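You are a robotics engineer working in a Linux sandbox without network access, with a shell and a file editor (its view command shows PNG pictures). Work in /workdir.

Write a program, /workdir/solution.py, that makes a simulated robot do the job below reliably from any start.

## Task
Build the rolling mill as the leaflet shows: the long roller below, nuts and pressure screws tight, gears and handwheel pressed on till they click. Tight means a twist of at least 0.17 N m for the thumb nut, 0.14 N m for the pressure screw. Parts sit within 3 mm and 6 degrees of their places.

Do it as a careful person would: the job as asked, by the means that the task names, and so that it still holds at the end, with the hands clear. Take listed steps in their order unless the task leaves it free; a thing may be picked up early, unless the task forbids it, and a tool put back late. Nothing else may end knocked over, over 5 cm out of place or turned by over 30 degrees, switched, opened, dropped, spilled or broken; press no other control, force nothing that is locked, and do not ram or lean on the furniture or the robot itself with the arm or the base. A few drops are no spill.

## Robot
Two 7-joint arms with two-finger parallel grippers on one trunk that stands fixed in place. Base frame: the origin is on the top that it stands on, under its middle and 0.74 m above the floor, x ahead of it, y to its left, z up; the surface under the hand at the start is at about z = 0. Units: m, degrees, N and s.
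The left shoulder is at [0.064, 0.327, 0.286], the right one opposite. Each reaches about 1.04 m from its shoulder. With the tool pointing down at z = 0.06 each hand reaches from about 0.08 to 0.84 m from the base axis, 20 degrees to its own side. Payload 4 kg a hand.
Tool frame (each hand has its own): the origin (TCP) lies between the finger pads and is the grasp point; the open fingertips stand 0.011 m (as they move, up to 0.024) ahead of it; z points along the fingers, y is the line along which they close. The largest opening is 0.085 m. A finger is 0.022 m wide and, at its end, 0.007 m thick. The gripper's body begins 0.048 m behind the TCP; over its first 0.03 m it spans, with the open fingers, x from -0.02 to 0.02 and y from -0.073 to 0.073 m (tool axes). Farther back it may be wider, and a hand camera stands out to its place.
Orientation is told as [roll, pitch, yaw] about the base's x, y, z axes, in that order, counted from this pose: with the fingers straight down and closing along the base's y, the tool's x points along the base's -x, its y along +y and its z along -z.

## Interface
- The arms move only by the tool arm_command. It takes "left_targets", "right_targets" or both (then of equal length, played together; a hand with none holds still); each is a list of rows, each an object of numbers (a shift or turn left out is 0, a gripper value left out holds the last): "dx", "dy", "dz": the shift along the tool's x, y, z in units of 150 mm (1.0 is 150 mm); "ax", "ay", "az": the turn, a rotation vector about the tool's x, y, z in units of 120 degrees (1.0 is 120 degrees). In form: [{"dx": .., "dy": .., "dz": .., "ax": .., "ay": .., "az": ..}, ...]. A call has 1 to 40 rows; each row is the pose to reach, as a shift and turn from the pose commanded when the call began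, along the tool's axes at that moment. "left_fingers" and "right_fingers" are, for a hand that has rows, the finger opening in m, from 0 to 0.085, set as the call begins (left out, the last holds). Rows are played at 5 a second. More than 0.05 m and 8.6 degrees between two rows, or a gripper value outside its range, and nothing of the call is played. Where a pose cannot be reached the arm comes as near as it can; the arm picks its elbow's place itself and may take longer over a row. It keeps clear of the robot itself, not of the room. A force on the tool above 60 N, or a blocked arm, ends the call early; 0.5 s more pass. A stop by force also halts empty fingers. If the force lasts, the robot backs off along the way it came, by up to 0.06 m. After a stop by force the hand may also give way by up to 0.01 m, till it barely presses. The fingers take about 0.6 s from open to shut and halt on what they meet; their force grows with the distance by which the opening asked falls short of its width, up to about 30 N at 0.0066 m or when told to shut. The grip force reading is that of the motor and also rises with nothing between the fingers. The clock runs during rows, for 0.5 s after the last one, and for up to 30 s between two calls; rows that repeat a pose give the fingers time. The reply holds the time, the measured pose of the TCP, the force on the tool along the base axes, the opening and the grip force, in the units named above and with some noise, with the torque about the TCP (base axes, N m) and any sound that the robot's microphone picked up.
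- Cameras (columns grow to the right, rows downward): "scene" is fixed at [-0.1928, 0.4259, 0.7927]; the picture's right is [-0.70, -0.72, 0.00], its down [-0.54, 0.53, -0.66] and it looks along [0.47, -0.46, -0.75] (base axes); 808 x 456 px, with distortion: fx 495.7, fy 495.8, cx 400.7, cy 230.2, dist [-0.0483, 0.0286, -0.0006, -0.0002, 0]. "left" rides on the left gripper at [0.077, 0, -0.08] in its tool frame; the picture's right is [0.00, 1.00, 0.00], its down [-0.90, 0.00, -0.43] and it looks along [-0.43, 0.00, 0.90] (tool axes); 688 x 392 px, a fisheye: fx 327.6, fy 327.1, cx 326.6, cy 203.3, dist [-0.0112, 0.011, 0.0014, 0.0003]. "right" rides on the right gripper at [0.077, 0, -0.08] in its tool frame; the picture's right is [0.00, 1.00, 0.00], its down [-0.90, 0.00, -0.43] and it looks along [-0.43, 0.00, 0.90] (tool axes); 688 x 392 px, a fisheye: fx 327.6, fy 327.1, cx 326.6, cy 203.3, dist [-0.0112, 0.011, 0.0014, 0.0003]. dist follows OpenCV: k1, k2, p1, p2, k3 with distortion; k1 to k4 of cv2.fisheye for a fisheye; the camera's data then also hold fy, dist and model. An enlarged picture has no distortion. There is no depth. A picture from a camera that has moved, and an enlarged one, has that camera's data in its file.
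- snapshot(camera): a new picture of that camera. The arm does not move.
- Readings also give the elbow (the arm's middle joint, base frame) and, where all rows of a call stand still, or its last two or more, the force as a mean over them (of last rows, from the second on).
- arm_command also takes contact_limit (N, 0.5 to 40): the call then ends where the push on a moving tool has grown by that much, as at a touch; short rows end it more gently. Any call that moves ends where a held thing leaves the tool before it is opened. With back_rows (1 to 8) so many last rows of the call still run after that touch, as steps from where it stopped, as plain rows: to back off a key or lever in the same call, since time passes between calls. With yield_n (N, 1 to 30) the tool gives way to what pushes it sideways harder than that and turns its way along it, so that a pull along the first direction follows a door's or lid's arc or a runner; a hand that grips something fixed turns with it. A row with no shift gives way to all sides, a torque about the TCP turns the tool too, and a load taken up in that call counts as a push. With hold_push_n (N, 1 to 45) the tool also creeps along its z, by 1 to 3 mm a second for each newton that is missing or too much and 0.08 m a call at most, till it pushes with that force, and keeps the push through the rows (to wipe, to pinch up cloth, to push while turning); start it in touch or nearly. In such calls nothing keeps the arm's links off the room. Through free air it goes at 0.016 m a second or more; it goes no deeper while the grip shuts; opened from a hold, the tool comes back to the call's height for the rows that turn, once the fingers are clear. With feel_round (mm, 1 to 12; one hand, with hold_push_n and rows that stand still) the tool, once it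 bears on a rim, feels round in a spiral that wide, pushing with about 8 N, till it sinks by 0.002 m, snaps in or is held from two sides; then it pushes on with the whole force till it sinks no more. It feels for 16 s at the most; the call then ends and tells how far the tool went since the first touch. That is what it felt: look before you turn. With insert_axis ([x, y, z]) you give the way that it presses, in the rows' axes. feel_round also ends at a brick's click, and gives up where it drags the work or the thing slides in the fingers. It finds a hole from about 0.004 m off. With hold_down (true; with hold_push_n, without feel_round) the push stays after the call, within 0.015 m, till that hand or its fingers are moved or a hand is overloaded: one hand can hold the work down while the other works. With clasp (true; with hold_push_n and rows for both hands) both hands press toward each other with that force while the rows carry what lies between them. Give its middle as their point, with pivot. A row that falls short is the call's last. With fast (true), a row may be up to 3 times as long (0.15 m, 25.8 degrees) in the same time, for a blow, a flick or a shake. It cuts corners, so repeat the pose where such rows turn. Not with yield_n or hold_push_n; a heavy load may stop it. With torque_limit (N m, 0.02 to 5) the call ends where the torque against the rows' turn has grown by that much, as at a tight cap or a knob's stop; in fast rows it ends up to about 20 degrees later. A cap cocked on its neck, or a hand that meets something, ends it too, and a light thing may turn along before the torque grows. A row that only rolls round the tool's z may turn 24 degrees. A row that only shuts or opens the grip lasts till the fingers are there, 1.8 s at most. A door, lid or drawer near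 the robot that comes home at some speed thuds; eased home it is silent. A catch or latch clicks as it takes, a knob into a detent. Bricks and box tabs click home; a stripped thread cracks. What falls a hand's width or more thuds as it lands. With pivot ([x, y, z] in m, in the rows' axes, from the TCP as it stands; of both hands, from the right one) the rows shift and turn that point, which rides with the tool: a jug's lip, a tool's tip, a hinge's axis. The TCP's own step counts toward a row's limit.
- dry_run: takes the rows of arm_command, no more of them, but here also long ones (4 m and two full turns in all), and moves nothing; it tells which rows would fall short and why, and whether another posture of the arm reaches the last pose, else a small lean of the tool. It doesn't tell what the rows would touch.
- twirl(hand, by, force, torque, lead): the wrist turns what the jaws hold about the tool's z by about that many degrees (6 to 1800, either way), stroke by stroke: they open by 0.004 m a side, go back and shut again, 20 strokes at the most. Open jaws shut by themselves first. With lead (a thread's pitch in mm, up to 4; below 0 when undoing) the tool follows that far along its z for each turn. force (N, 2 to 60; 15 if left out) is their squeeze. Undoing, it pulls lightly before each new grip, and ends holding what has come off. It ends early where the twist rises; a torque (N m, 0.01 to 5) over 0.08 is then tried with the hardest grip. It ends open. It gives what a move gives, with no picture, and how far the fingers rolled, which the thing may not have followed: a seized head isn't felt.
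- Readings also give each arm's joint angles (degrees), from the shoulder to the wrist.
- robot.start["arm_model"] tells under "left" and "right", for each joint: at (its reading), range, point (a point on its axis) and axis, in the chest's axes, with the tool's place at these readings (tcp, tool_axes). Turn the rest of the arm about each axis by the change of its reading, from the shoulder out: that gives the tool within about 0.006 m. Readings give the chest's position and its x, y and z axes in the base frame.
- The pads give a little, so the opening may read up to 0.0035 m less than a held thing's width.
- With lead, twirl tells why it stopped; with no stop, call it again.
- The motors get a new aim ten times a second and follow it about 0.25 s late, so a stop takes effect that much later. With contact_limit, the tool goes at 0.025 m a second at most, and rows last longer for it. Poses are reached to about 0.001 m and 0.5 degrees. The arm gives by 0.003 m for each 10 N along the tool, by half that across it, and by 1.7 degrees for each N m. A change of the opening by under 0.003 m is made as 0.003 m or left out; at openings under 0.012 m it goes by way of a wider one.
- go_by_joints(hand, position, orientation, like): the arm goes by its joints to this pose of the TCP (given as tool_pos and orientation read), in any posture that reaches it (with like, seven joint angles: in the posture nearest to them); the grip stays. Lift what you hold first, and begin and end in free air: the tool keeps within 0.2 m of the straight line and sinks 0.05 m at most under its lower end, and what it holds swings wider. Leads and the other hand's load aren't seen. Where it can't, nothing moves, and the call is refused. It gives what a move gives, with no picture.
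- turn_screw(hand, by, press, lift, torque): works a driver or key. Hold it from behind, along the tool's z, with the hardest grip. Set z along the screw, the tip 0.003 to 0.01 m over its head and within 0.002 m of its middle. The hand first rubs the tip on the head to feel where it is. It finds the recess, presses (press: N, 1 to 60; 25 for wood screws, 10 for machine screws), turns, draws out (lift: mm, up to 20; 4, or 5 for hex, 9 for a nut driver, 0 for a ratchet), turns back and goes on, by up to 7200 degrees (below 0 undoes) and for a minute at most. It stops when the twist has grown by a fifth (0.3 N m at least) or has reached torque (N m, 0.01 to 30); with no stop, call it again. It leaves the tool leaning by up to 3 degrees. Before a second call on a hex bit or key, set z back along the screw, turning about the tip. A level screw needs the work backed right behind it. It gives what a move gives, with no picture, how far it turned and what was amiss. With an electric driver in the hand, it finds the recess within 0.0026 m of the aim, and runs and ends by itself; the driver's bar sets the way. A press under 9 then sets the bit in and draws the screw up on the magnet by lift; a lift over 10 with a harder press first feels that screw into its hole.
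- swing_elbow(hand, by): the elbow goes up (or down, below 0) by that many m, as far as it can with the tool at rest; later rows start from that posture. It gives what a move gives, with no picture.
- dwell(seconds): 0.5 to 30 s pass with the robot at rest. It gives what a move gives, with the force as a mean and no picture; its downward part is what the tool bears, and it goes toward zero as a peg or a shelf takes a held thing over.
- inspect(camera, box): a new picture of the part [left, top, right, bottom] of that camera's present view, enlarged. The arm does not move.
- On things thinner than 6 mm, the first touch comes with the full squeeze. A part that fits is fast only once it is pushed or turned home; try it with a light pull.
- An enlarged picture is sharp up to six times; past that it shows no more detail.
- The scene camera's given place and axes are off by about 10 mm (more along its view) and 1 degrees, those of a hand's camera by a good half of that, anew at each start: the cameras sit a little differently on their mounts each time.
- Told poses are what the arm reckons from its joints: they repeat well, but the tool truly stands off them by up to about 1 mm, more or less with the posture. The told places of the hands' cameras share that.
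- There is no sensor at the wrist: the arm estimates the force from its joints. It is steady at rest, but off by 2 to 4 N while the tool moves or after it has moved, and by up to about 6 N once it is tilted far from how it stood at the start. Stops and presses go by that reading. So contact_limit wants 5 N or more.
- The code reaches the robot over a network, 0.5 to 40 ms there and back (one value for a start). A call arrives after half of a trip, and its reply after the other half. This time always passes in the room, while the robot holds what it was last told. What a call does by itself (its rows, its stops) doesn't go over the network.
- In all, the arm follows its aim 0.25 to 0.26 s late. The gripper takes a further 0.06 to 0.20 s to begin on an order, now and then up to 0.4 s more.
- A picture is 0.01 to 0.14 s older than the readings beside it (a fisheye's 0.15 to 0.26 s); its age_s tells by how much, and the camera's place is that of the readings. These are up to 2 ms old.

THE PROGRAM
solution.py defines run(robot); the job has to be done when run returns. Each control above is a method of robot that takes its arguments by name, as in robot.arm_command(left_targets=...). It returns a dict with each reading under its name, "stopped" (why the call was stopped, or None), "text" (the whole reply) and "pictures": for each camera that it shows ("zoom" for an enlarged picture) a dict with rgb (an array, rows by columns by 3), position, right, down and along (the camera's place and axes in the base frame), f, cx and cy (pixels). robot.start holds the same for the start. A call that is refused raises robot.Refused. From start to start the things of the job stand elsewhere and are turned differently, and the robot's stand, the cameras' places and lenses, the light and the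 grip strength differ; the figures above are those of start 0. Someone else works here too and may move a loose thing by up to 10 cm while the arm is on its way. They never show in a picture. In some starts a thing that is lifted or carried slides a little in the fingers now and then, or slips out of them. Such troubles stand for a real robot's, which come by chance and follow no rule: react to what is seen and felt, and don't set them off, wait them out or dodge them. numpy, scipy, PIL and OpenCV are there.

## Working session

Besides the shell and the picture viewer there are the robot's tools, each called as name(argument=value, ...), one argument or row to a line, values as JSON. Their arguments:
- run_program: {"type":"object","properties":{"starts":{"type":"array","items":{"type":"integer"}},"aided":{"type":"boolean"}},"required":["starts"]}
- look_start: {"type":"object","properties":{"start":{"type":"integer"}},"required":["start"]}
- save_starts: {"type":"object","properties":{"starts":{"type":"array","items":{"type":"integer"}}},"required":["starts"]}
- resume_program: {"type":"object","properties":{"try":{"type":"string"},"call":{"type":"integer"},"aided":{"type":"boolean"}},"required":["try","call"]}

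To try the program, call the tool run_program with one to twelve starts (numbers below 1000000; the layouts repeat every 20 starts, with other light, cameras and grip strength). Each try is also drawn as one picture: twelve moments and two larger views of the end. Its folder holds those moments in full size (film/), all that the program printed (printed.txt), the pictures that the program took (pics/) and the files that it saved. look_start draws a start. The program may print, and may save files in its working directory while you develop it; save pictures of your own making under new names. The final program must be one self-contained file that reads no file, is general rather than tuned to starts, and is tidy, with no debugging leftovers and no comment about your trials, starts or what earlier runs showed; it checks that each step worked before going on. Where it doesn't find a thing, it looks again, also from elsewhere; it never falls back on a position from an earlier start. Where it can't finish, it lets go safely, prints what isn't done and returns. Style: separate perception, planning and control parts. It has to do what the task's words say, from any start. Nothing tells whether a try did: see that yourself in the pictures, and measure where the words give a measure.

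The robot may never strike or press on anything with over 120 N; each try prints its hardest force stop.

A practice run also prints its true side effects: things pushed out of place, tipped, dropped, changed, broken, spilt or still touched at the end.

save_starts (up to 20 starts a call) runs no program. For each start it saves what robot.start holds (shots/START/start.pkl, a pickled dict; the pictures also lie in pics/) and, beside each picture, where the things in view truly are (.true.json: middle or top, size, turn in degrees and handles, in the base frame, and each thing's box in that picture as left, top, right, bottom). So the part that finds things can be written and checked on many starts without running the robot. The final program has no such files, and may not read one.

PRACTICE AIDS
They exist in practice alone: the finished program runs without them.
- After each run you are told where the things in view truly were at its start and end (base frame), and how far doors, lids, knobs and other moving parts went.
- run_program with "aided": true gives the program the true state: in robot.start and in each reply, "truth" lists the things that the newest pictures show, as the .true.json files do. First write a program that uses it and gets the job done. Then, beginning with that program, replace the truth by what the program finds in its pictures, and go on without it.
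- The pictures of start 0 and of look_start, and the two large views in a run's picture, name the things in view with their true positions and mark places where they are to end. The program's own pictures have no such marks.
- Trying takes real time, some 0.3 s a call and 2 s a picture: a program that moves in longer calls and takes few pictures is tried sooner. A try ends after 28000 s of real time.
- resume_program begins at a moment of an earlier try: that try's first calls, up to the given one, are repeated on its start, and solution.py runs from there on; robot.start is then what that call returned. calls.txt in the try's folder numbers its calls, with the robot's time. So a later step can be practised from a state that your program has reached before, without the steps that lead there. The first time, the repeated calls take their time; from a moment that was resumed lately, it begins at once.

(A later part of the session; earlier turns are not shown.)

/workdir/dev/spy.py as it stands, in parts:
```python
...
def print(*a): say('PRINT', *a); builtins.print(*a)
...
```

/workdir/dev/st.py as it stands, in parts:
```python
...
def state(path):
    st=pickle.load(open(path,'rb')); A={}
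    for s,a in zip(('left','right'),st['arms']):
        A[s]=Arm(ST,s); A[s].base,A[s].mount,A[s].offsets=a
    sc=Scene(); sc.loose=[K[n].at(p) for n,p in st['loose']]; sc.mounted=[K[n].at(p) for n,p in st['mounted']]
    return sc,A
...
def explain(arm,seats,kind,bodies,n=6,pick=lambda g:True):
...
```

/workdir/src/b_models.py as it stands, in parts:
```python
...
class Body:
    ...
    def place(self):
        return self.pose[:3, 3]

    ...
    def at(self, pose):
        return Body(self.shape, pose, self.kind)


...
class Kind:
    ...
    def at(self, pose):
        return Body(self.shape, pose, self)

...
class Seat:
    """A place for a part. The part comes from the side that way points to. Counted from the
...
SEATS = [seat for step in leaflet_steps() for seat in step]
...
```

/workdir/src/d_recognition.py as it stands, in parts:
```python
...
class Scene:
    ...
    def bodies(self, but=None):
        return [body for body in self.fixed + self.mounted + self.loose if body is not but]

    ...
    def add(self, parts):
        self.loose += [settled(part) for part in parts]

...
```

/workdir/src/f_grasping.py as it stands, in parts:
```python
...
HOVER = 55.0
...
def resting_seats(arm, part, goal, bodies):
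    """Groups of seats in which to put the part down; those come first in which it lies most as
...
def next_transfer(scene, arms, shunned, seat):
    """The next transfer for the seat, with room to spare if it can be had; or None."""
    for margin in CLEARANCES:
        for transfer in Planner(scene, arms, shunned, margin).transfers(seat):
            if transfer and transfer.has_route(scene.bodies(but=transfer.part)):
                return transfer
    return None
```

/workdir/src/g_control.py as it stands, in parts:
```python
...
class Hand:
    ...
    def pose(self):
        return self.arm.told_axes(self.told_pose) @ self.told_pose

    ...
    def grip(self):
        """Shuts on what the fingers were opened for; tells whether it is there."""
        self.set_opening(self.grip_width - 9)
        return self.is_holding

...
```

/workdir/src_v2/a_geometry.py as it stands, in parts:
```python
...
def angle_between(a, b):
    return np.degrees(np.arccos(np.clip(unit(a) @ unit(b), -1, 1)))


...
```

run_program(
  starts=[20,22,24,33,34,38,39,29],
)

```text
start 20: the program ran to its end; ended at 2068 s after 682 calls; force stops 0; side effects: none; picture: runs/030_start20/film.png
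truly, at the start (base frame, m): short bearing block middle [0.128, 0.174, 0.007], turned -6.0 degrees; tall bearing block middle [0.231, 0.079, 0.027], turned 124.0 degrees; short bearing block middle [0.23, 0.222, 0.019], turned -90.0 degrees; short bearing block middle [0.312, 0.274, 0.019], turned 59.0 degrees; tall bearing block middle [0.353, 0.054, 0.027], turned -171.0 degrees; short bearing block middle [0.292, 0.222, 0.019], turned -90.0 degrees; long roller middle [0.38, 0.158, 0.027], turned 180.0 degrees; short roller middle [0.4, -0.254, 0.027], turned 180.0 degrees; top bridge middle [0.323, -0.248, 0.027], turned -90.0 degrees; brass gear middle [0.245, -0.224, 0.027], turned 180.0 degrees; black gear middle [0.245, -0.279, 0.027], turned 180.0 degrees; handwheel middle [0.245, -0.34, 0.05], turned 180.0 degrees; thumb nut middle [0.165, -0.1, 0.008], turned -178.0 degrees; pressure screw middle [0.121, -0.241, 0.011], turned -139.0 degrees; thumb nut middle [0.242, 0.147, 0.02], turned -123.0 degrees; pressure screw middle [0.198, 0.021, 0.021], turned -154.0 degrees
truly, at the end (base frame, m): short bearing block middle [0.325, -0.089, 0.053], turned -90.0 degrees; tall bearing block middle [0.325, -0.005, 0.075], turned 90.0 degrees; short bearing block middle [0.325, -0.089, 0.098], turned -90.0 degrees; short bearing block middle [0.325, -0.005, 0.053], turned -90.0 degrees; tall bearing block middle [0.325, -0.089, 0.075], turned 90.0 degrees; short bearing block middle [0.325, -0.005, 0.098], turned -90.0 degrees; long roller middle [0.325, -0.06, 0.06], turned 180.0 degrees; short roller middle [0.325, -0.052, 0.09], turned 180.0 degrees; top bridge middle [0.325, -0.047, 0.115], turned -90.0 degrees; brass gear middle [0.325, -0.106, 0.06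], turned 174.0 degrees; black gear middle [0.325, -0.106, 0.09], turned 2.0 degrees; handwheel middle [0.325, -0.121, 0.06], turned 39.0 degrees; thumb nut middle [0.302, -0.005, 0.126], turned -53.0 degrees; pressure screw middle [0.325, -0.089, 0.133], turned 8.0 degrees; thumb nut middle [0.348, -0.089, 0.126], turned 59.0 degrees; pressure screw middle [0.325, -0.005, 0.133], turned 40.0 degrees
The rolling mill is built.

start 22: the program ran to its end; ended at 2279 s after 765 calls; force stops 0; side effects: none; picture: runs/030_start22/film.png
truly, at the start (base frame, m): short bearing block middle [0.191, 0.089, 0.019], turned 38.0 degrees; tall bearing block middle [0.217, -0.047, 0.027], turned -83.0 degrees; short bearing block middle [0.23, 0.222, 0.019], turned -90.0 degrees; short bearing block middle [0.176, 0.26, 0.013], turned -151.0 degrees; tall bearing block middle [0.295, 0.099, 0.027], turned -78.0 degrees; short bearing block middle [0.292, 0.222, 0.019], turned -90.0 degrees; long roller middle [0.38, 0.158, 0.027], turned 180.0 degrees; short roller middle [0.4, -0.254, 0.027], turned 180.0 degrees; top bridge middle [0.323, -0.248, 0.027], turned -90.0 degrees; brass gear middle [0.245, -0.224, 0.027], turned 180.0 degrees; black gear middle [0.245, -0.279, 0.027], turned 180.0 degrees; handwheel middle [0.245, -0.34, 0.05], turned 180.0 degrees; thumb nut middle [0.182, 0.0, 0.012], turned -29.0 degrees; pressure screw middle [0.115, -0.196, 0.011], turned 171.0 degrees; thumb nut middle [0.177, -0.17, 0.009], turned 16.0 degrees; pressure screw middle [0.151, -0.117, 0.011], turned -136.0 degrees
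truly, at the end (base frame, m): short bearing block middle [0.325, -0.089, 0.053], turned 90.0 degrees; tall bearing block middle [0.324, -0.004, 0.075], turned 90.0 degrees; short bearing block middle [0.324, -0.089, 0.098], turned 90.0 degrees; short bearing block middle [0.325, -0.004, 0.053], turned 90.0 degrees; tall bearing block middle [0.324, -0.089, 0.075], turned 90.0 degrees; short bearing block middle [0.325, -0.004, 0.098], turned -90.0 degrees; long roller middle [0.325, -0.06, 0.06], turned 0.0 degrees; short roller middle [0.324, -0.052, 0.09], turned 180.0 degrees; top bridge middle [0.325, -0.047, 0.115], turned -90.0 degrees; brass gear middle [0.325, -0.106, 0.06], turned 125.0 degrees; black gear middle [0.324, -0.106, 0.09], turned 164.0 degrees; handwheel middle [0.325, -0.121, 0.06], turned 178.0 degrees; thumb nut middle [0.301, -0.005, 0.126], turned -114.0 degrees; pressure screw middle [0.325, -0.005, 0.133], turned 75.0 degrees; thumb nut middle [0.348, -0.089, 0.126], turned -65.0 degrees; pressure screw middle [0.325, -0.089, 0.133], turned 82.0 degrees
The rolling mill is built.

start 24: the program ran to its end; ended at 2246 s after 754 calls; force stops 0; side effects: none; picture: runs/030_start24/film.png
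truly, at the start (base frame, m): short bearing block middle [0.231, -0.032, 0.019], turned -156.0 degrees; tall bearing block middle [0.157, 0.283, 0.011], turned 138.0 degrees; short bearing block middle [0.23, 0.322, 0.019], turned -90.0 degrees; short bearing block middle [0.28, 0.194, 0.019], turned -105.0 degrees; tall bearing block middle [0.388, 0.148, 0.027], turned 65.0 degrees; short bearing block middle [0.292, 0.322, 0.019], turned -90.0 degrees; long roller middle [0.38, 0.258, 0.027], turned 180.0 degrees; short roller middle [0.4, -0.154, 0.027], turned 180.0 degrees; top bridge middle [0.323, -0.148, 0.027], turned -90.0 degrees; brass gear middle [0.245, -0.124, 0.027], turned 180.0 degrees; black gear middle [0.245, -0.179, 0.027], turned 180.0 degrees; handwheel middle [0.245, -0.24, 0.05], turned 180.0 degrees; thumb nut middle [0.22, -0.087, 0.02], turned 75.0 degrees; pressure screw middle [0.156, 0.186, 0.01], turned 156.0 degrees; thumb nut middle [0.146, -0.158, 0.008], turned -85.0 degrees; pressure screw middle [0.142, -0.084, 0.011], turned 144.0 degrees
truly, at the end (base frame, m): short bearing block middle [0.326, 0.095, 0.053], turned -90.0 degrees; tall bearing block middle [0.326, 0.095, 0.075], turned -90.0 degrees; short bearing block middle [0.326, 0.095, 0.098], turned -90.0 degrees; short bearing block middle [0.326, 0.011, 0.053], turned -90.0 degrees; tall bearing block middle [0.326, 0.011, 0.075], turned 90.0 degrees; short bearing block middle [0.326, 0.011, 0.098], turned -90.0 degrees; long roller middle [0.326, 0.04, 0.06], turned 180.0 degrees; short roller middle [0.326, 0.048, 0.09], turned -180.0 degrees; top bridge middle [0.326, 0.053, 0.115], turned 90.0 degrees; brass gear middle [0.326, -0.007, 0.06], turned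 1.0 degrees; black gear middle [0.326, -0.007, 0.09], turned 67.0 degrees; handwheel middle [0.326, -0.021, 0.06], turned 177.0 degrees; thumb nut middle [0.349, 0.011, 0.126], turned 83.0 degrees; pressure screw middle [0.326, 0.011, 0.133], turned -28.0 degrees; thumb nut middle [0.302, 0.095, 0.126], turned 36.0 degrees; pressure screw middle [0.326, 0.095, 0.133], turned 116.0 degrees
Trouble: the part has slipped from the fingers.
Trouble: the part has slipped from the fingers.
The rolling mill is built.

start 33: the program ran to its end; ended at 1989 s after 844 calls; force stops 0; side effects: none; picture: runs/030_start33/film.png
truly, at the start (base frame, m): short bearing block middle [0.167, -0.207, 0.007], turned 161.0 degrees; tall bearing block middle [0.159, -0.08, 0.011], turned 6.0 degrees; short bearing block middle [0.23, 0.222, 0.019], turned -90.0 degrees; short bearing block middle [0.278, 0.052, 0.019], turned 39.0 degrees; tall bearing block middle [0.311, -0.142, 0.027], turned -162.0 degrees; short bearing block middle [0.292, 0.222, 0.019], turned -90.0 degrees; long roller middle [0.38, 0.158, 0.027], turned 180.0 degrees; short roller middle [0.4, -0.254, 0.027], turned 180.0 degrees; top bridge middle [0.323, -0.248, 0.027], turned -90.0 degrees; brass gear middle [0.245, -0.224, 0.027], turned 180.0 degrees; black gear middle [0.245, -0.279, 0.027], turned 180.0 degrees; handwheel middle [0.245, -0.34, 0.05], turned 180.0 degrees; thumb nut middle [0.242, -0.097, 0.02], turned -179.0 degrees; pressure screw middle [0.191, -0.269, 0.019], turned -164.0 degrees; thumb nut middle [0.154, 0.09, 0.008], turned -68.0 degrees; pressure screw middle [0.132, 0.21, 0.011], turned 159.0 degrees
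truly, at the end (base frame, m): short bearing block middle [0.325, -0.006, 0.053], turned 90.0 degrees; tall bearing block middle [0.145, -0.148, 0.011], turned -88.0 degrees; short bearing block middle [0.23, 0.222, 0.019], turned -90.0 degrees; short bearing block middle [0.325, -0.09, 0.053], turned -90.0 degrees; tall bearing block middle [0.325, -0.09, 0.075], turned -90.0 degrees; short bearing block middle [0.292, 0.222, 0.019], turned -90.0 degrees; long roller middle [0.325, -0.062, 0.06], turned 180.0 degrees; short roller middle [0.4, -0.254, 0.027], turned 180.0 degrees; top bridge middle [0.323, -0.248, 0.027], turned -90.0 degrees; brass gear middle [0.245, -0.224, 0.027], turned 180.0 degrees; black gear middle [0.245, -0.279, 0.027], turned 180.0 degrees; handwheel middle [0.245, -0.34, 0.05], turned 180.0 degrees; thumb nut middle [0.285, 0.092, 0.02], turned 23.0 degrees; pressure screw middle [0.191, -0.269, 0.019], turned -178.0 degrees; thumb nut middle [0.154, 0.09, 0.008], turned -68.0 degrees; pressure screw middle [0.132, 0.21, 0.011], turned 159.0 degrees
Trouble: the part has slipped from the fingers.
Trouble: the middle bearing block could not be mounted.
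Not done: middle bearing block, short roller, upper bearing block, upper bearing block, top bridge, thumb nut, thumb nut, pressure screw, pressure screw, brass gear, black gear, handwheel.

start 34: the program ran to its end; ended at 2185 s after 721 calls; force stops 0; side effects: none; picture: runs/030_start34/film.png
truly, at the start (base frame, m): short bearing block middle [0.1, 0.234, 0.007], turned 4.0 degrees; tall bearing block middle [0.168, 0.251, 0.027], turned 82.0 degrees; short bearing block middle [0.18, 0.372, 0.019], turned -90.0 degrees; short bearing block middle [0.314, 0.411, 0.019], turned 12.0 degrees; tall bearing block middle [0.277, 0.008, 0.027], turned -9.0 degrees; short bearing block middle [0.242, 0.372, 0.019], turned -90.0 degrees; long roller middle [0.33, 0.308, 0.027], turned 180.0 degrees; short roller middle [0.35, -0.104, 0.027], turned 180.0 degrees; top bridge middle [0.273, -0.098, 0.027], turned -90.0 degrees; brass gear middle [0.195, -0.074, 0.027], turned 180.0 degrees; black gear middle [0.195, -0.129, 0.027], turned 180.0 degrees; handwheel middle [0.195, -0.19, 0.05], turned 180.0 degrees; thumb nut middle [0.2, 0.01, 0.02], turned 126.0 degrees; pressure screw middle [0.102, 0.16, 0.011], turned 159.0 degrees; thumb nut middle [0.143, -0.022, 0.02], turned 94.0 degrees; pressure screw middle [0.102, -0.095, 0.011], turned -79.0 degrees
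truly, at the end (base frame, m): short bearing block middle [0.276, 0.146, 0.053], turned 90.0 degrees; tall bearing block middle [0.276, 0.146, 0.075], turned 90.0 degrees; short bearing block middle [0.276, 0.146, 0.098], turned -90.0 degrees; short bearing block middle [0.276, 0.061, 0.053], turned -90.0 degrees; tall bearing block middle [0.276, 0.061, 0.075], turned -90.0 degrees; short bearing block middle [0.276, 0.061, 0.098], turned -90.0 degrees; long roller middle [0.276, 0.09, 0.06], turned 180.0 degrees; short roller middle [0.276, 0.098, 0.09], turned 180.0 degrees; top bridge middle [0.275, 0.104, 0.115], turned 90.0 degrees; brass gear middle [0.276, 0.044, 0.06], turned 179.0 degrees; black gear middle [0.276, 0.044, 0.09], turned 7.0 degrees; handwheel middle [0.276, 0.029, 0.06], turned 57.0 degrees; thumb nut middle [0.299, 0.061, 0.126], turned -101.0 degrees; pressure screw middle [0.275, 0.146, 0.133], turned -168.0 degrees; thumb nut middle [0.252, 0.145, 0.126], turned 67.0 degrees; pressure screw middle [0.275, 0.062, 0.133], turned -158.0 degrees
The rolling mill is built.

start 38: the program ran to its end; ended at 2405 s after 779 calls; force stops 0; side effects: none; picture: runs/030_start38/film.png
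truly, at the start (base frame, m): short bearing block middle [0.167, 0.063, 0.007], turned 88.0 degrees; tall bearing block middle [0.165, 0.014, 0.015], turned -159.0 degrees; short bearing block middle [0.23, 0.272, 0.019], turned -90.0 degrees; short bearing block middle [0.387, 0.094, 0.019], turned 65.0 degrees; tall bearing block middle [0.428, 0.272, 0.027], turned 147.0 degrees; short bearing block middle [0.292, 0.272, 0.019], turned -90.0 degrees; long roller middle [0.38, 0.208, 0.027], turned 180.0 degrees; short roller middle [0.4, -0.204, 0.027], turned 180.0 degrees; top bridge middle [0.323, -0.198, 0.027], turned -90.0 degrees; brass gear middle [0.245, -0.174, 0.027], turned 180.0 degrees; black gear middle [0.245, -0.229, 0.027], turned 180.0 degrees; handwheel middle [0.245, -0.29, 0.05], turned 180.0 degrees; thumb nut middle [0.161, 0.184, 0.008], turned 61.0 degrees; pressure screw middle [0.144, 0.134, 0.011], turned 10.0 degrees; thumb nut middle [0.243, 0.002, 0.02], turned -89.0 degrees; pressure screw middle [0.124, -0.165, 0.011], turned -9.0 degrees
truly, at the end (base frame, m): short bearing block middle [0.325, -0.039, 0.053], turned -90.0 degrees; tall bearing block middle [0.325, -0.039, 0.075], turned -90.0 degrees; short bearing block middle [0.325, 0.046, 0.098], turned -90.0 degrees; short bearing block middle [0.325, 0.046, 0.053], turned 90.0 degrees; tall bearing block middle [0.325, 0.046, 0.075], turned -90.0 degrees; short bearing block middle [0.325, -0.039, 0.098], turned -90.0 degrees; long roller middle [0.325, -0.01, 0.06], turned 180.0 degrees; short roller middle [0.325, -0.002, 0.09], turned 180.0 degrees; top bridge middle [0.325, 0.004, 0.115], turned 90.0 degrees; brass gear middle [0.325, -0.056, 0.06], turned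 174.0 degrees; black gear middle [0.325, -0.056, 0.09], turned 175.0 degrees; handwheel middle [0.324, -0.071, 0.06], turned 180.0 degrees; thumb nut middle [0.302, 0.045, 0.126], turned 81.0 degrees; pressure screw middle [0.325, 0.046, 0.133], turned 96.0 degrees; thumb nut middle [0.348, -0.039, 0.126], turned 74.0 degrees; pressure screw middle [0.325, -0.038, 0.133], turned 47.0 degrees
The rolling mill is built.

start 39: the program ran to its end; ended at 2342 s after 774 calls; force stops 0; side effects: none; picture: runs/030_start39/film.png
truly, at the start (base frame, m): short bearing block middle [0.177, 0.234, 0.007], turned 2.0 degrees; tall bearing block middle [0.238, 0.179, 0.027], turned 97.0 degrees; short bearing block middle [0.23, 0.272, 0.019], turned -90.0 degrees; short bearing block middle [0.332, 0.111, 0.019], turned -13.0 degrees; tall bearing block middle [0.328, 0.183, 0.027], turned 95.0 degrees; short bearing block middle [0.292, 0.272, 0.019], turned -90.0 degrees; long roller middle [0.38, 0.208, 0.027], turned 180.0 degrees; short roller middle [0.4, -0.204, 0.027], turned 180.0 degrees; top bridge middle [0.323, -0.198, 0.027], turned -90.0 degrees; brass gear middle [0.245, -0.174, 0.027], turned 180.0 degrees; black gear middle [0.245, -0.229, 0.027], turned 180.0 degrees; handwheel middle [0.245, -0.29, 0.05], turned 180.0 degrees; thumb nut middle [0.155, -0.053, 0.008], turned -107.0 degrees; pressure screw middle [0.169, -0.118, 0.011], turned 93.0 degrees; thumb nut middle [0.237, 0.069, 0.02], turned 1.0 degrees; pressure screw middle [0.237, 0.013, 0.023], turned 43.0 degrees
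truly, at the end (base frame, m): short bearing block middle [0.325, 0.046, 0.053], turned 90.0 degrees; tall bearing block middle [0.325, -0.039, 0.075], turned -90.0 degrees; short bearing block middle [0.325, -0.039, 0.098], turned -90.0 degrees; short bearing block middle [0.325, -0.039, 0.053], turned -90.0 degrees; tall bearing block middle [0.325, 0.046, 0.075], turned 90.0 degrees; short bearing block middle [0.325, 0.046, 0.098], turned -90.0 degrees; long roller middle [0.325, -0.009, 0.06], turned 180.0 degrees; short roller middle [0.325, -0.001, 0.09], turned 180.0 degrees; top bridge middle [0.325, 0.003, 0.115], turned 90.0 degrees; brass gear middle [0.325, -0.056, 0.06], turned 2.0 degrees; black gear middle [0.325, -0.056, 0.09], turned 1.0 degrees; handwheel middle [0.325, -0.07, 0.06], turned -180.0 degrees; thumb nut middle [0.301, 0.046, 0.126], turned 151.0 degrees; pressure screw middle [0.325, 0.045, 0.133], turned 150.0 degrees; thumb nut middle [0.348, -0.038, 0.126], turned 151.0 degrees; pressure screw middle [0.325, -0.039, 0.133], turned 33.0 degrees
Trouble: the pressure screw does not lie as it did.
Trouble: the brass gear does not go into its place.
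The rolling mill is built.

start 29: the program ran to its end; ended at 2107 s after 750 calls; force stops 0; side effects: none; picture: runs/030_start29/film.png
truly, at the start (base frame, m): short bearing block middle [0.126, 0.096, 0.014], turned -58.0 degrees; tall bearing block middle [0.071, 0.08, 0.015], turned 81.0 degrees; short bearing block middle [0.18, 0.222, 0.019], turned -90.0 degrees; short bearing block middle [0.295, 0.291, 0.015], turned 52.0 degrees; tall bearing block middle [0.234, 0.051, 0.027], turned 146.0 degrees; short bearing block middle [0.242, 0.222, 0.019], turned -90.0 degrees; long roller middle [0.33, 0.158, 0.027], turned 180.0 degrees; short roller middle [0.35, -0.254, 0.027], turned 180.0 degrees; top bridge middle [0.273, -0.248, 0.027], turned -90.0 degrees; brass gear middle [0.195, -0.224, 0.027], turned 180.0 degrees; black gear middle [0.195, -0.279, 0.027], turned 180.0 degrees; handwheel middle [0.195, -0.34, 0.05], turned 180.0 degrees; thumb nut middle [0.11, -0.241, 0.008], turned 69.0 degrees; pressure screw middle [0.122, -0.199, 0.017], turned -161.0 degrees; thumb nut middle [0.196, -0.151, 0.02], turned 15.0 degrees; pressure screw middle [0.165, 0.024, 0.023], turned 143.0 degrees
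truly, at the end (base frame, m): short bearing block middle [0.275, -0.006, 0.053], turned -91.0 degrees; tall bearing block middle [0.275, -0.006, 0.075], turned 90.0 degrees; short bearing block middle [0.275, -0.006, 0.098], turned -90.0 degrees; short bearing block middle [0.274, -0.09, 0.053], turned -91.0 degrees; tall bearing block middle [0.275, -0.09, 0.075], turned -90.0 degrees; short bearing block middle [0.275, -0.09, 0.098], turned -90.0 degrees; long roller middle [0.275, -0.062, 0.06], turned 179.0 degrees; short roller middle [0.275, -0.053, 0.09], turned 180.0 degrees; top bridge middle [0.275, -0.048, 0.115], turned -90.0 degrees; brass gear middle [0.195, -0.223, 0.027], turned 180.0 degrees; black gear middle [0.195, -0.278, 0.027], turned 180.0 degrees; handwheel middle [0.195, -0.34, 0.05], turned 180.0 degrees; thumb nut middle [0.252, -0.006, 0.126], turned 161.0 degrees; pressure screw middle [0.096, -0.254, 0.011], turned 180.0 degrees; thumb nut middle [0.298, -0.09, 0.126], turned 26.0 degrees; pressure screw middle [0.275, -0.09, 0.133], turned 25.0 degrees
Trouble: the tall bearing block is not between the fingers.
Trouble: the fingers met something at the thumb nut.
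Trouble: no pressure screw is found that a hand could bring.
Not done: pressure screw, brass gear, black gear, handwheel.
```

```bash
cd /workdir && grep -E "PLAN|PRINT|found|CHECK" runs/030_start33/log.txt | cut -c1-200; echo; grep -E "PLAN|PRINT|found" runs/030_start29/log.txt | cut -c1-260 | tail -32
```

```text
found 55s 16 views; of {'short bearing block': 4, 'tall bearing block': 2, 'thumb nut': 2, 'pressure screw': 2} [('tall be', [-14.0, -94.0, 27.0], 0, 0.9), ('short b', [-47.0, 100.0, 19.0], 0, 0.88), 
CHECKPOINT 0 call 104 cpu 81 06:13:57
PLAN lower bearing block 2s -> lower bearing block c6.8 w22 lean 15/14 drop 15 from [-47. 100.  19.] grip [ 0.    0.   24.04]
CHECKPOINT 1 call 133 cpu 86 06:14:38
PLAN lower bearing block 4s -> free place c5.6 w33 lean 0/0 drop 1 from [-158. -159.    7.] grip [ 0.    0.   18.22]
PLAN lower bearing block 2s -> lower bearing block c3.7 w22 lean 0/0 drop 5 from [-180. -120.    7.] grip [ 0.    0.   21.54]
CHECKPOINT 2 call 189 cpu 99 06:15:48
PLAN long roller 1s -> long roller c1.5 w30 lean 0/0 drop 0.5 from [ 55. 220.  27.] grip [ 0.    0.   15.55]
CHECKPOINT 3 call 215 cpu 102 06:16:12
PLAN middle bearing block 6s -> free place c5.9 w33 lean 29/29 drop 1 from [-14. -94.  27.] grip [-0.    0.   17.22]
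PLAN middle bearing block 3s -> middle bearing block c2.3 w22 lean 0/0 drop 0.5 from [-40. 160.  27.] grip [-0.    0.   26.54]
CHECKPOINT 4 call 268 cpu 121 06:17:30
PLAN middle bearing block 8s -> free place c1.9 w24 lean 15/14 drop 1 from [-83. -49.  12.] grip [ 2.59  0.   29.62]
PLAN middle bearing block 8s -> free place c4.3 w33 lean 0/0 drop 1 from [-166.  -32.   11.] grip [ 0.    0.   17.22]
PLAN middle bearing block 10s -> free place c3.8 w30 lean 0/0 drop 1 from [-180. -100.   11.] grip [-0.    0.   17.51]
PLAN middle bearing block 10s -> free place c3.8 w30 lean 0/0 drop 1 from [-181.  -99.   11.] grip [-0.    0.   17.51]
PRINT Trouble: the part has slipped from the fingers.
found 2s 3 views; of {'tall bearing block': 1} [('tall be', [-180.0, -98.0, 11.0], 90, 0.77)]
PLAN middle bearing block 9s -> free place c3.8 w30 lean 0/0 drop 1 from [-180.  -98.   11.] grip [-0.    0.   17.51]
found 3s 16 views; of {'tall bearing block': 1} [('tall be', [-180.0, -100.0, 11.0], 90, 0.87)]
PLAN middle bearing block 10s -> free place c3.8 w30 lean 0/0 drop 1 from [-180. -100.   11.] grip [-0.    0.   17.51]
PLAN middle bearing block 10s -> free place c3.8 w30 lean 0/0 drop 1 from [-180. -101.   11.] grip [ 0.    0.   17.51]
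PLAN middle bearing block 9s -> free place c3.8 w30 lean 0/0 drop 1 from [-181. -100.   11.] grip [-0.    0.   17.51]
PLAN middle bearing block 11s -> free place c3.8 w30 lean 0/0 drop 1 from [-181. -100.   11.] grip [ 0.    0.   17.51]
PLAN middle bearing block 10s -> free place c3.8 w30 lean 0/0 drop 1 from [-180. -101.   11.] grip [-0.    0.   17.51]
found 3s 16 views; of {'tall bearing block': 1} [('tall be', [-181.0, -100.0, 11.0], 90, 0.85)]
PLAN middle bearing block 11s -> free place c3.8 w30 lean 0/0 drop 1 from [-181. -100.   11.] grip [-0.    0.   17.51]
PLAN middle bearing block 10s -> free place c3.8 w30 lean 0/0 drop 1 from [-180. -100.   11.] grip [-0.    0.   17.51]
PLAN middle bearing block 11s -> free place c3.8 w30 lean 0/0 drop 1 from [-181.  -99.   11.] grip [-0.    0.   17.51]
PLAN middle bearing block 11s -> free place c3.8 w30 lean 0/0 drop 1 from [-180. -100.   11.] grip [ 0.    0.   17.51]
PLAN middle bearing block 11s -> free place c3.8 w30 lean 0/0 drop 1 from [-180. -100.   11.] grip [-0.    0.   17.51]
found 3s 16 views; of {'tall bearing block': 1} [('tall be', [-181.0, -100.0, 11.0], 90, 0.86)]
PLAN middle bearing block 10s -> free place c3.8 w30 lean 0/0 drop 1 from [-181. -100.   11.] grip [-0.    0.   17.51]
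PLAN middle bearing block 10s -> free place c3.8 w30 lean 0/0 drop 1 from [-180. -100.   11.] grip [-0.    0.   17.51]
PLAN middle bearing block 10s -> free place c3.8 w30 lean 0/0 drop 1 from [-180. -100.   11.] grip [-0.    0.   17.51]
PLAN middle bearing block 11s -> free place c3.8 w30 lean 0/0 drop 1 from [-180. -100.   11.] grip [-0.    0.   17.51]
PRINT Trouble: the middle bearing block could not be mounted.
PRINT Not done: middle bearing block, short roller, upper bearing block, upper bearing block, top bridge, thumb nut, thumb nut, pressure screw, pressure screw, brass gear, black gear, handwheel.

found 37s 16 views; of {'short bearing block': 4, 'tall bearing block': 2, 'thumb nut': 2, 'pressure screw': 2} [('tall be', [-41.0, 99.0, 27.0], 0, 0.82), ('tall be', [-204.0, 128.0, 16.0], 0, 0.78), ('short b', [-149.0, 144.0, 14.0], 21, 0.84), ('short b', [
PLAN lower bearing block 5s -> lower bearing block c7.6 w22 lean 21/15 drop 10 from [ 20. 339.  15.] grip [ 0.    0.   24.04]
PLAN lower bearing block 1s -> lower bearing block c9.0 w22 lean 16/29 drop 15 from [-149.  144.   14.] grip [ 0.    0.   24.04]
PLAN long roller 1s -> long roller c1.7 w30 lean 0/0 drop 0.5 from [ 55. 220.  27.] grip [ 0.    0.   15.55]
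PLAN middle bearing block 4s -> middle bearing block c2.4 w22 lean 0/0 drop 0.5 from [-41.  99.  27.] grip [ 0.    0.   26.54]
PLAN middle bearing block 5s -> free place c8.9 w22 lean 45/44 drop 1 from [-204.  128.   15.] grip [-0.    0.   29.04]
PRINT Trouble: the tall bearing block is not between the fingers.
found 1s 2 views; of {'tall bearing block': 1} [('tall be', [-240.0, 208.0, 16.0], 0, 0.85)]
PLAN middle bearing block 3s -> middle bearing block c3.1 w22 lean 15/14 drop 0.5 from [-240.  208.   15.] grip [ 0.    0.   26.54]
PLAN short roller 1s -> short roller c2.0 w30 lean 15/14 drop 0.5 from [  76. -200.   27.] grip [ 0.    0.   15.55]
PLAN upper bearing block 4s -> upper bearing block c5.9 w22 lean 0/0 drop 9.5 from [-33. 270.  19.] grip [ 0.    0.   24.04]
PLAN upper bearing block 2s -> upper bearing block c5.9 w22 lean 0/0 drop 9.5 from [-95. 270.  19.] grip [ 0.    0.   24.04]
PLAN top bridge 0s -> top bridge c1.5 w29 lean 0/0 drop 0.5 from [  -1. -200.   19.] grip [-0.   0.  23.6]
PLAN thumb nut 2s -> thumb nut c0.8 w24 lean 0/0 drop 0 from [ -79. -103.   12.] grip [-0.    0.   29.96]
PLAN thumb nut 4s -> free place c2.6 w24 lean 15/15 drop 1 from [-165. -194.    0.] grip [ 2.59  0.   29.62]
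PRINT Trouble: the fingers met something at the thumb nut.
found 1s 2 views; of {'thumb nut': 1, 'pressure screw': 1} [('pressur', [-179.0, -206.0, 11.0], 75, 0.7), ('thumb n', [-164.0, -195.0, 1.0], 6, 0.73)]
PLAN thumb nut 4s -> free place c5.0 w24 lean 15/15 drop 1 from [-164. -194.    0.] grip [-3.41  0.   29.62]
PLAN thumb nut 1s -> thumb nut c0.8 w24 lean 0/0 drop 0 from [-179. -100.    0.] grip [-0.    0.   29.96]
PLAN pressure screw 10s -> free place c10.4 w14 lean 14/14 drop 1 from [-112.   70.   22.] grip [ 4.83  0.   21.04]
PLAN pressure screw 5s -> cup c6.2 w30 lean 29/45 drop 1 from [-60. 160.  22.] grip [15.2   0.   31.76]
PLAN pressure screw 3s -> pressure screw c0.2 w30 lean 0/0 drop 0 from [-108.   28.   40.] grip [-0.    0.   38.05]
PLAN pressure screw 8s None
found 13s 16 views; of {'pressure screw': 1} [('pressur', [-179.0, -206.0, 9.0], 75, 0.64)]
PLAN pressure screw 8s None
found 3s 16 views; of {'pressure screw': 1} [('pressur', [-179.0, -206.0, 8.0], 75, 0.67)]
PLAN pressure screw 8s None
found 10s 16 views; of {'pressure screw': 1} [('pressur', [-179.0, -207.0, 10.0], 75, 0.57)]
PLAN pressure screw 8s None
PRINT Trouble: no pressure screw is found that a hand could bring.
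PRINT Not done: pressure screw, brass gear, black gear, handwheel.
```

```bash
cd /workdir/dev; cat > w14.py <<'E'
from st import *
sc,A=state('../runs/030_start33/state04.pkl'); seat=SEATS[4]; arms={a:0 for a in A.values()}
for it in range(3):
    tr=next_transfer(sc,arms,[],seat); print(tr.part.kind.name,tr.arm.side,tr.putting.seat.name,tr.cost,tr.taking.grip.width,tr.part.place,'->',tr.putting.pose[:3,3],'axes',tr.putting.pose[:3,0],tr.putting.pose[:3,1],tr.putting.pose[:3,2])
    sc.loose.remove(tr.part); sc.add([tr.part.at(tr.putting.pose)])
part=sc.loose[-1]; B=sc.bodies(but=part)
print([(b.kind.name,b.place.round()) for b in sc.loose if np.linalg.norm(b.place-part.place)<150])
for s,arm in A.items():
    g=list(itertools.islice(resting_seats(arm,part,seat.pose,B),3)); print(s,[len(x) for x in g],[x[0].pose[2,:3] for x in g if x])
    lying = Seat("old place", part.kind, part.pose, HOVER, 10)
    explain(arm,[lying],part.kind,B,8,lambda g:g.width==33.6 and 35<angle_between(g.pose[:3,2],Z)%90<55)
E
OMP_NUM_THREADS=1 python w14.py | sed 's/np.float64//g' | cut -c1-230
```

```text
thumb nut 1.0 free place 1.6680972777327914 24.4 [-82.92 -49.01  12.  ] -> [-40. 140.  12.] axes [1. 0. 0.] [0. 1. 0.] [0. 0. 1.]
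tall bearing block 1.0 free place 4.3307596558141155 33.6 [-166.39  -32.21   11.4 ] -> [-180.  -100.    11.4] axes [0. 1. 0.] [ 0. -0. -1.] [-1.  0. -0.]
tall bearing block 1.0 free place 3.846482952077695 30.5 [-180.  -100.    11.4] -> [-180.  -100.    11.4] axes [-0. -1.  0.] [ 0. -0. -1.] [ 1. -0.  0.]
[('brass gear', array([ -80., -175.,   27.])), ('pressure screw', array([-134., -221.,   19.])), ('tall bearing block', array([-180., -100.,   11.]))]
left [16, 3, 3] [array([0., 0., 1.]), array([1., 0., 0.]), array([0., 1., 0.])]
  c2.4 z [ 0.71 -0.   -0.71] y [ 0.  1. -0.] grip [-0.    0.   21.22] ((0.0), (41.1, []))
  c2.4 z [ 0.71 -0.   -0.71] y [ 0.  1. -0.] grip [-0.    0.   21.22] ((0.0), (41.1, []))
  c2.4 z [ 0.71 -0.   -0.71] y [ 0.  1. -0.] grip [ 0.    0.   21.22] ((0.0), (41.1, []))
  c2.4 z [ 0.71 -0.   -0.71] y [-0.  1. -0.] grip [ 0.    0.   21.22] ((0.0), (41.1, []))
  c2.4 z [ 0.71 -0.   -0.71] y [ 0.  1. -0.] grip [-0.    0.   25.22] ((0.0), (41.1, []))
  c2.4 z [ 0.71 -0.   -0.71] y [ 0.  1. -0.] grip [ 0.    0.   25.22] ((0.0), (41.1, []))
  c2.4 z [ 0.71 -0.   -0.71] y [ 0.  1. -0.] grip [-0.    0.   25.22] ((0.0), (41.1, []))
  c2.4 z [ 0.71 -0.   -0.71] y [-0.  1. -0.] grip [ 0.    0.   25.22] ((0.0), (41.1, []))
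right [16, 1, 1] [array([0., 0., 1.]), array([1., 0., 0.]), array([0., 1., 0.])]
  c2.2 z [-0.71 -0.   -0.71] y [-0. -1.  0.] grip [-0.    0.   25.22] ((0.0), (41.1, [('r', [0.0, 0.0, 0.0], 4.7), ('r', [0.0, 0.0, 0.0], 4.5), ('r', 'long roller', 3.8), ('r', 'tall bearing block', 0.9)]))
  c2.2 z [-0.71 -0.   -0.71] y [-0. -1.  0.] grip [-0.    0.   21.22] ((0.0), (41.1, [('r', [0.0, 0.0, 0.0], 4.7), ('r', [0.0, 0.0, 0.0], 1.7), ('r', 'short bearing block', 2.5), ('r', 'long roller', 3.8), ('r', 'tall bearing bloc
  c2.3 z [-0.71 -0.   -0.71] y [ 0. -1.  0.] grip [-0.    0.   21.22] ((0.0), (41.1, [('r', [0.0, 0.0, 0.0], 4.7), ('r', [0.0, 0.0, 0.0], 1.7), ('r', 'short bearing block', 2.5), ('r', 'long roller', 3.8), ('r', 'tall bearing bloc
  c2.3 z [-0.71 -0.   -0.71] y [ 0. -1.  0.] grip [ 0.    0.   25.22] ((0.0), (41.1, [('r', [0.0, 0.0, 0.0], 4.7), ('r', [0.0, 0.0, 0.0], 4.5), ('r', 'long roller', 3.8), ('r', 'tall bearing block', 0.9)]))
  c2.3 z [-0.71 -0.   -0.71] y [-0. -1.  0.] grip [-0.    0.   25.22] ((0.0), (41.1, [('r', [0.0, 0.0, 0.0], 4.7), ('r', [0.0, 0.0, 0.0], 4.5), ('r', 'long roller', 3.8), ('r', 'tall bearing block', 0.9)]))
  c2.3 z [-0.71 -0.   -0.71] y [-0. -1.  0.] grip [ 0.    0.   21.22] ((0.0), (41.1, [('r', [0.0, 0.0, 0.0], 4.7), ('r', [0.0, 0.0, 0.0], 1.7), ('r', 'short bearing block', 2.5), ('r', 'long roller', 3.8), ('r', 'tall bearing bloc
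  c2.3 z [-0.71 -0.   -0.71] y [-0. -1.  0.] grip [ 0.    0.   21.22] ((0.0), (41.1, [('r', [0.0, 0.0, 0.0], 4.7), ('r', [0.0, 0.0, 0.0], 1.7), ('r', 'short bearing block', 2.5), ('r', 'long roller', 3.8), ('r', 'tall bearing bloc
  c2.3 z [-0.71 -0.   -0.71] y [-0. -1.  0.] grip [ 0.    0.   25.22] ((0.0), (41.1, [('r', [0.0, 0.0, 0.0], 4.7), ('r', [0.0, 0.0, 0.0], 4.5), ('r', 'long roller', 3.8), ('r', 'tall bearing block', 0.9)]))
```

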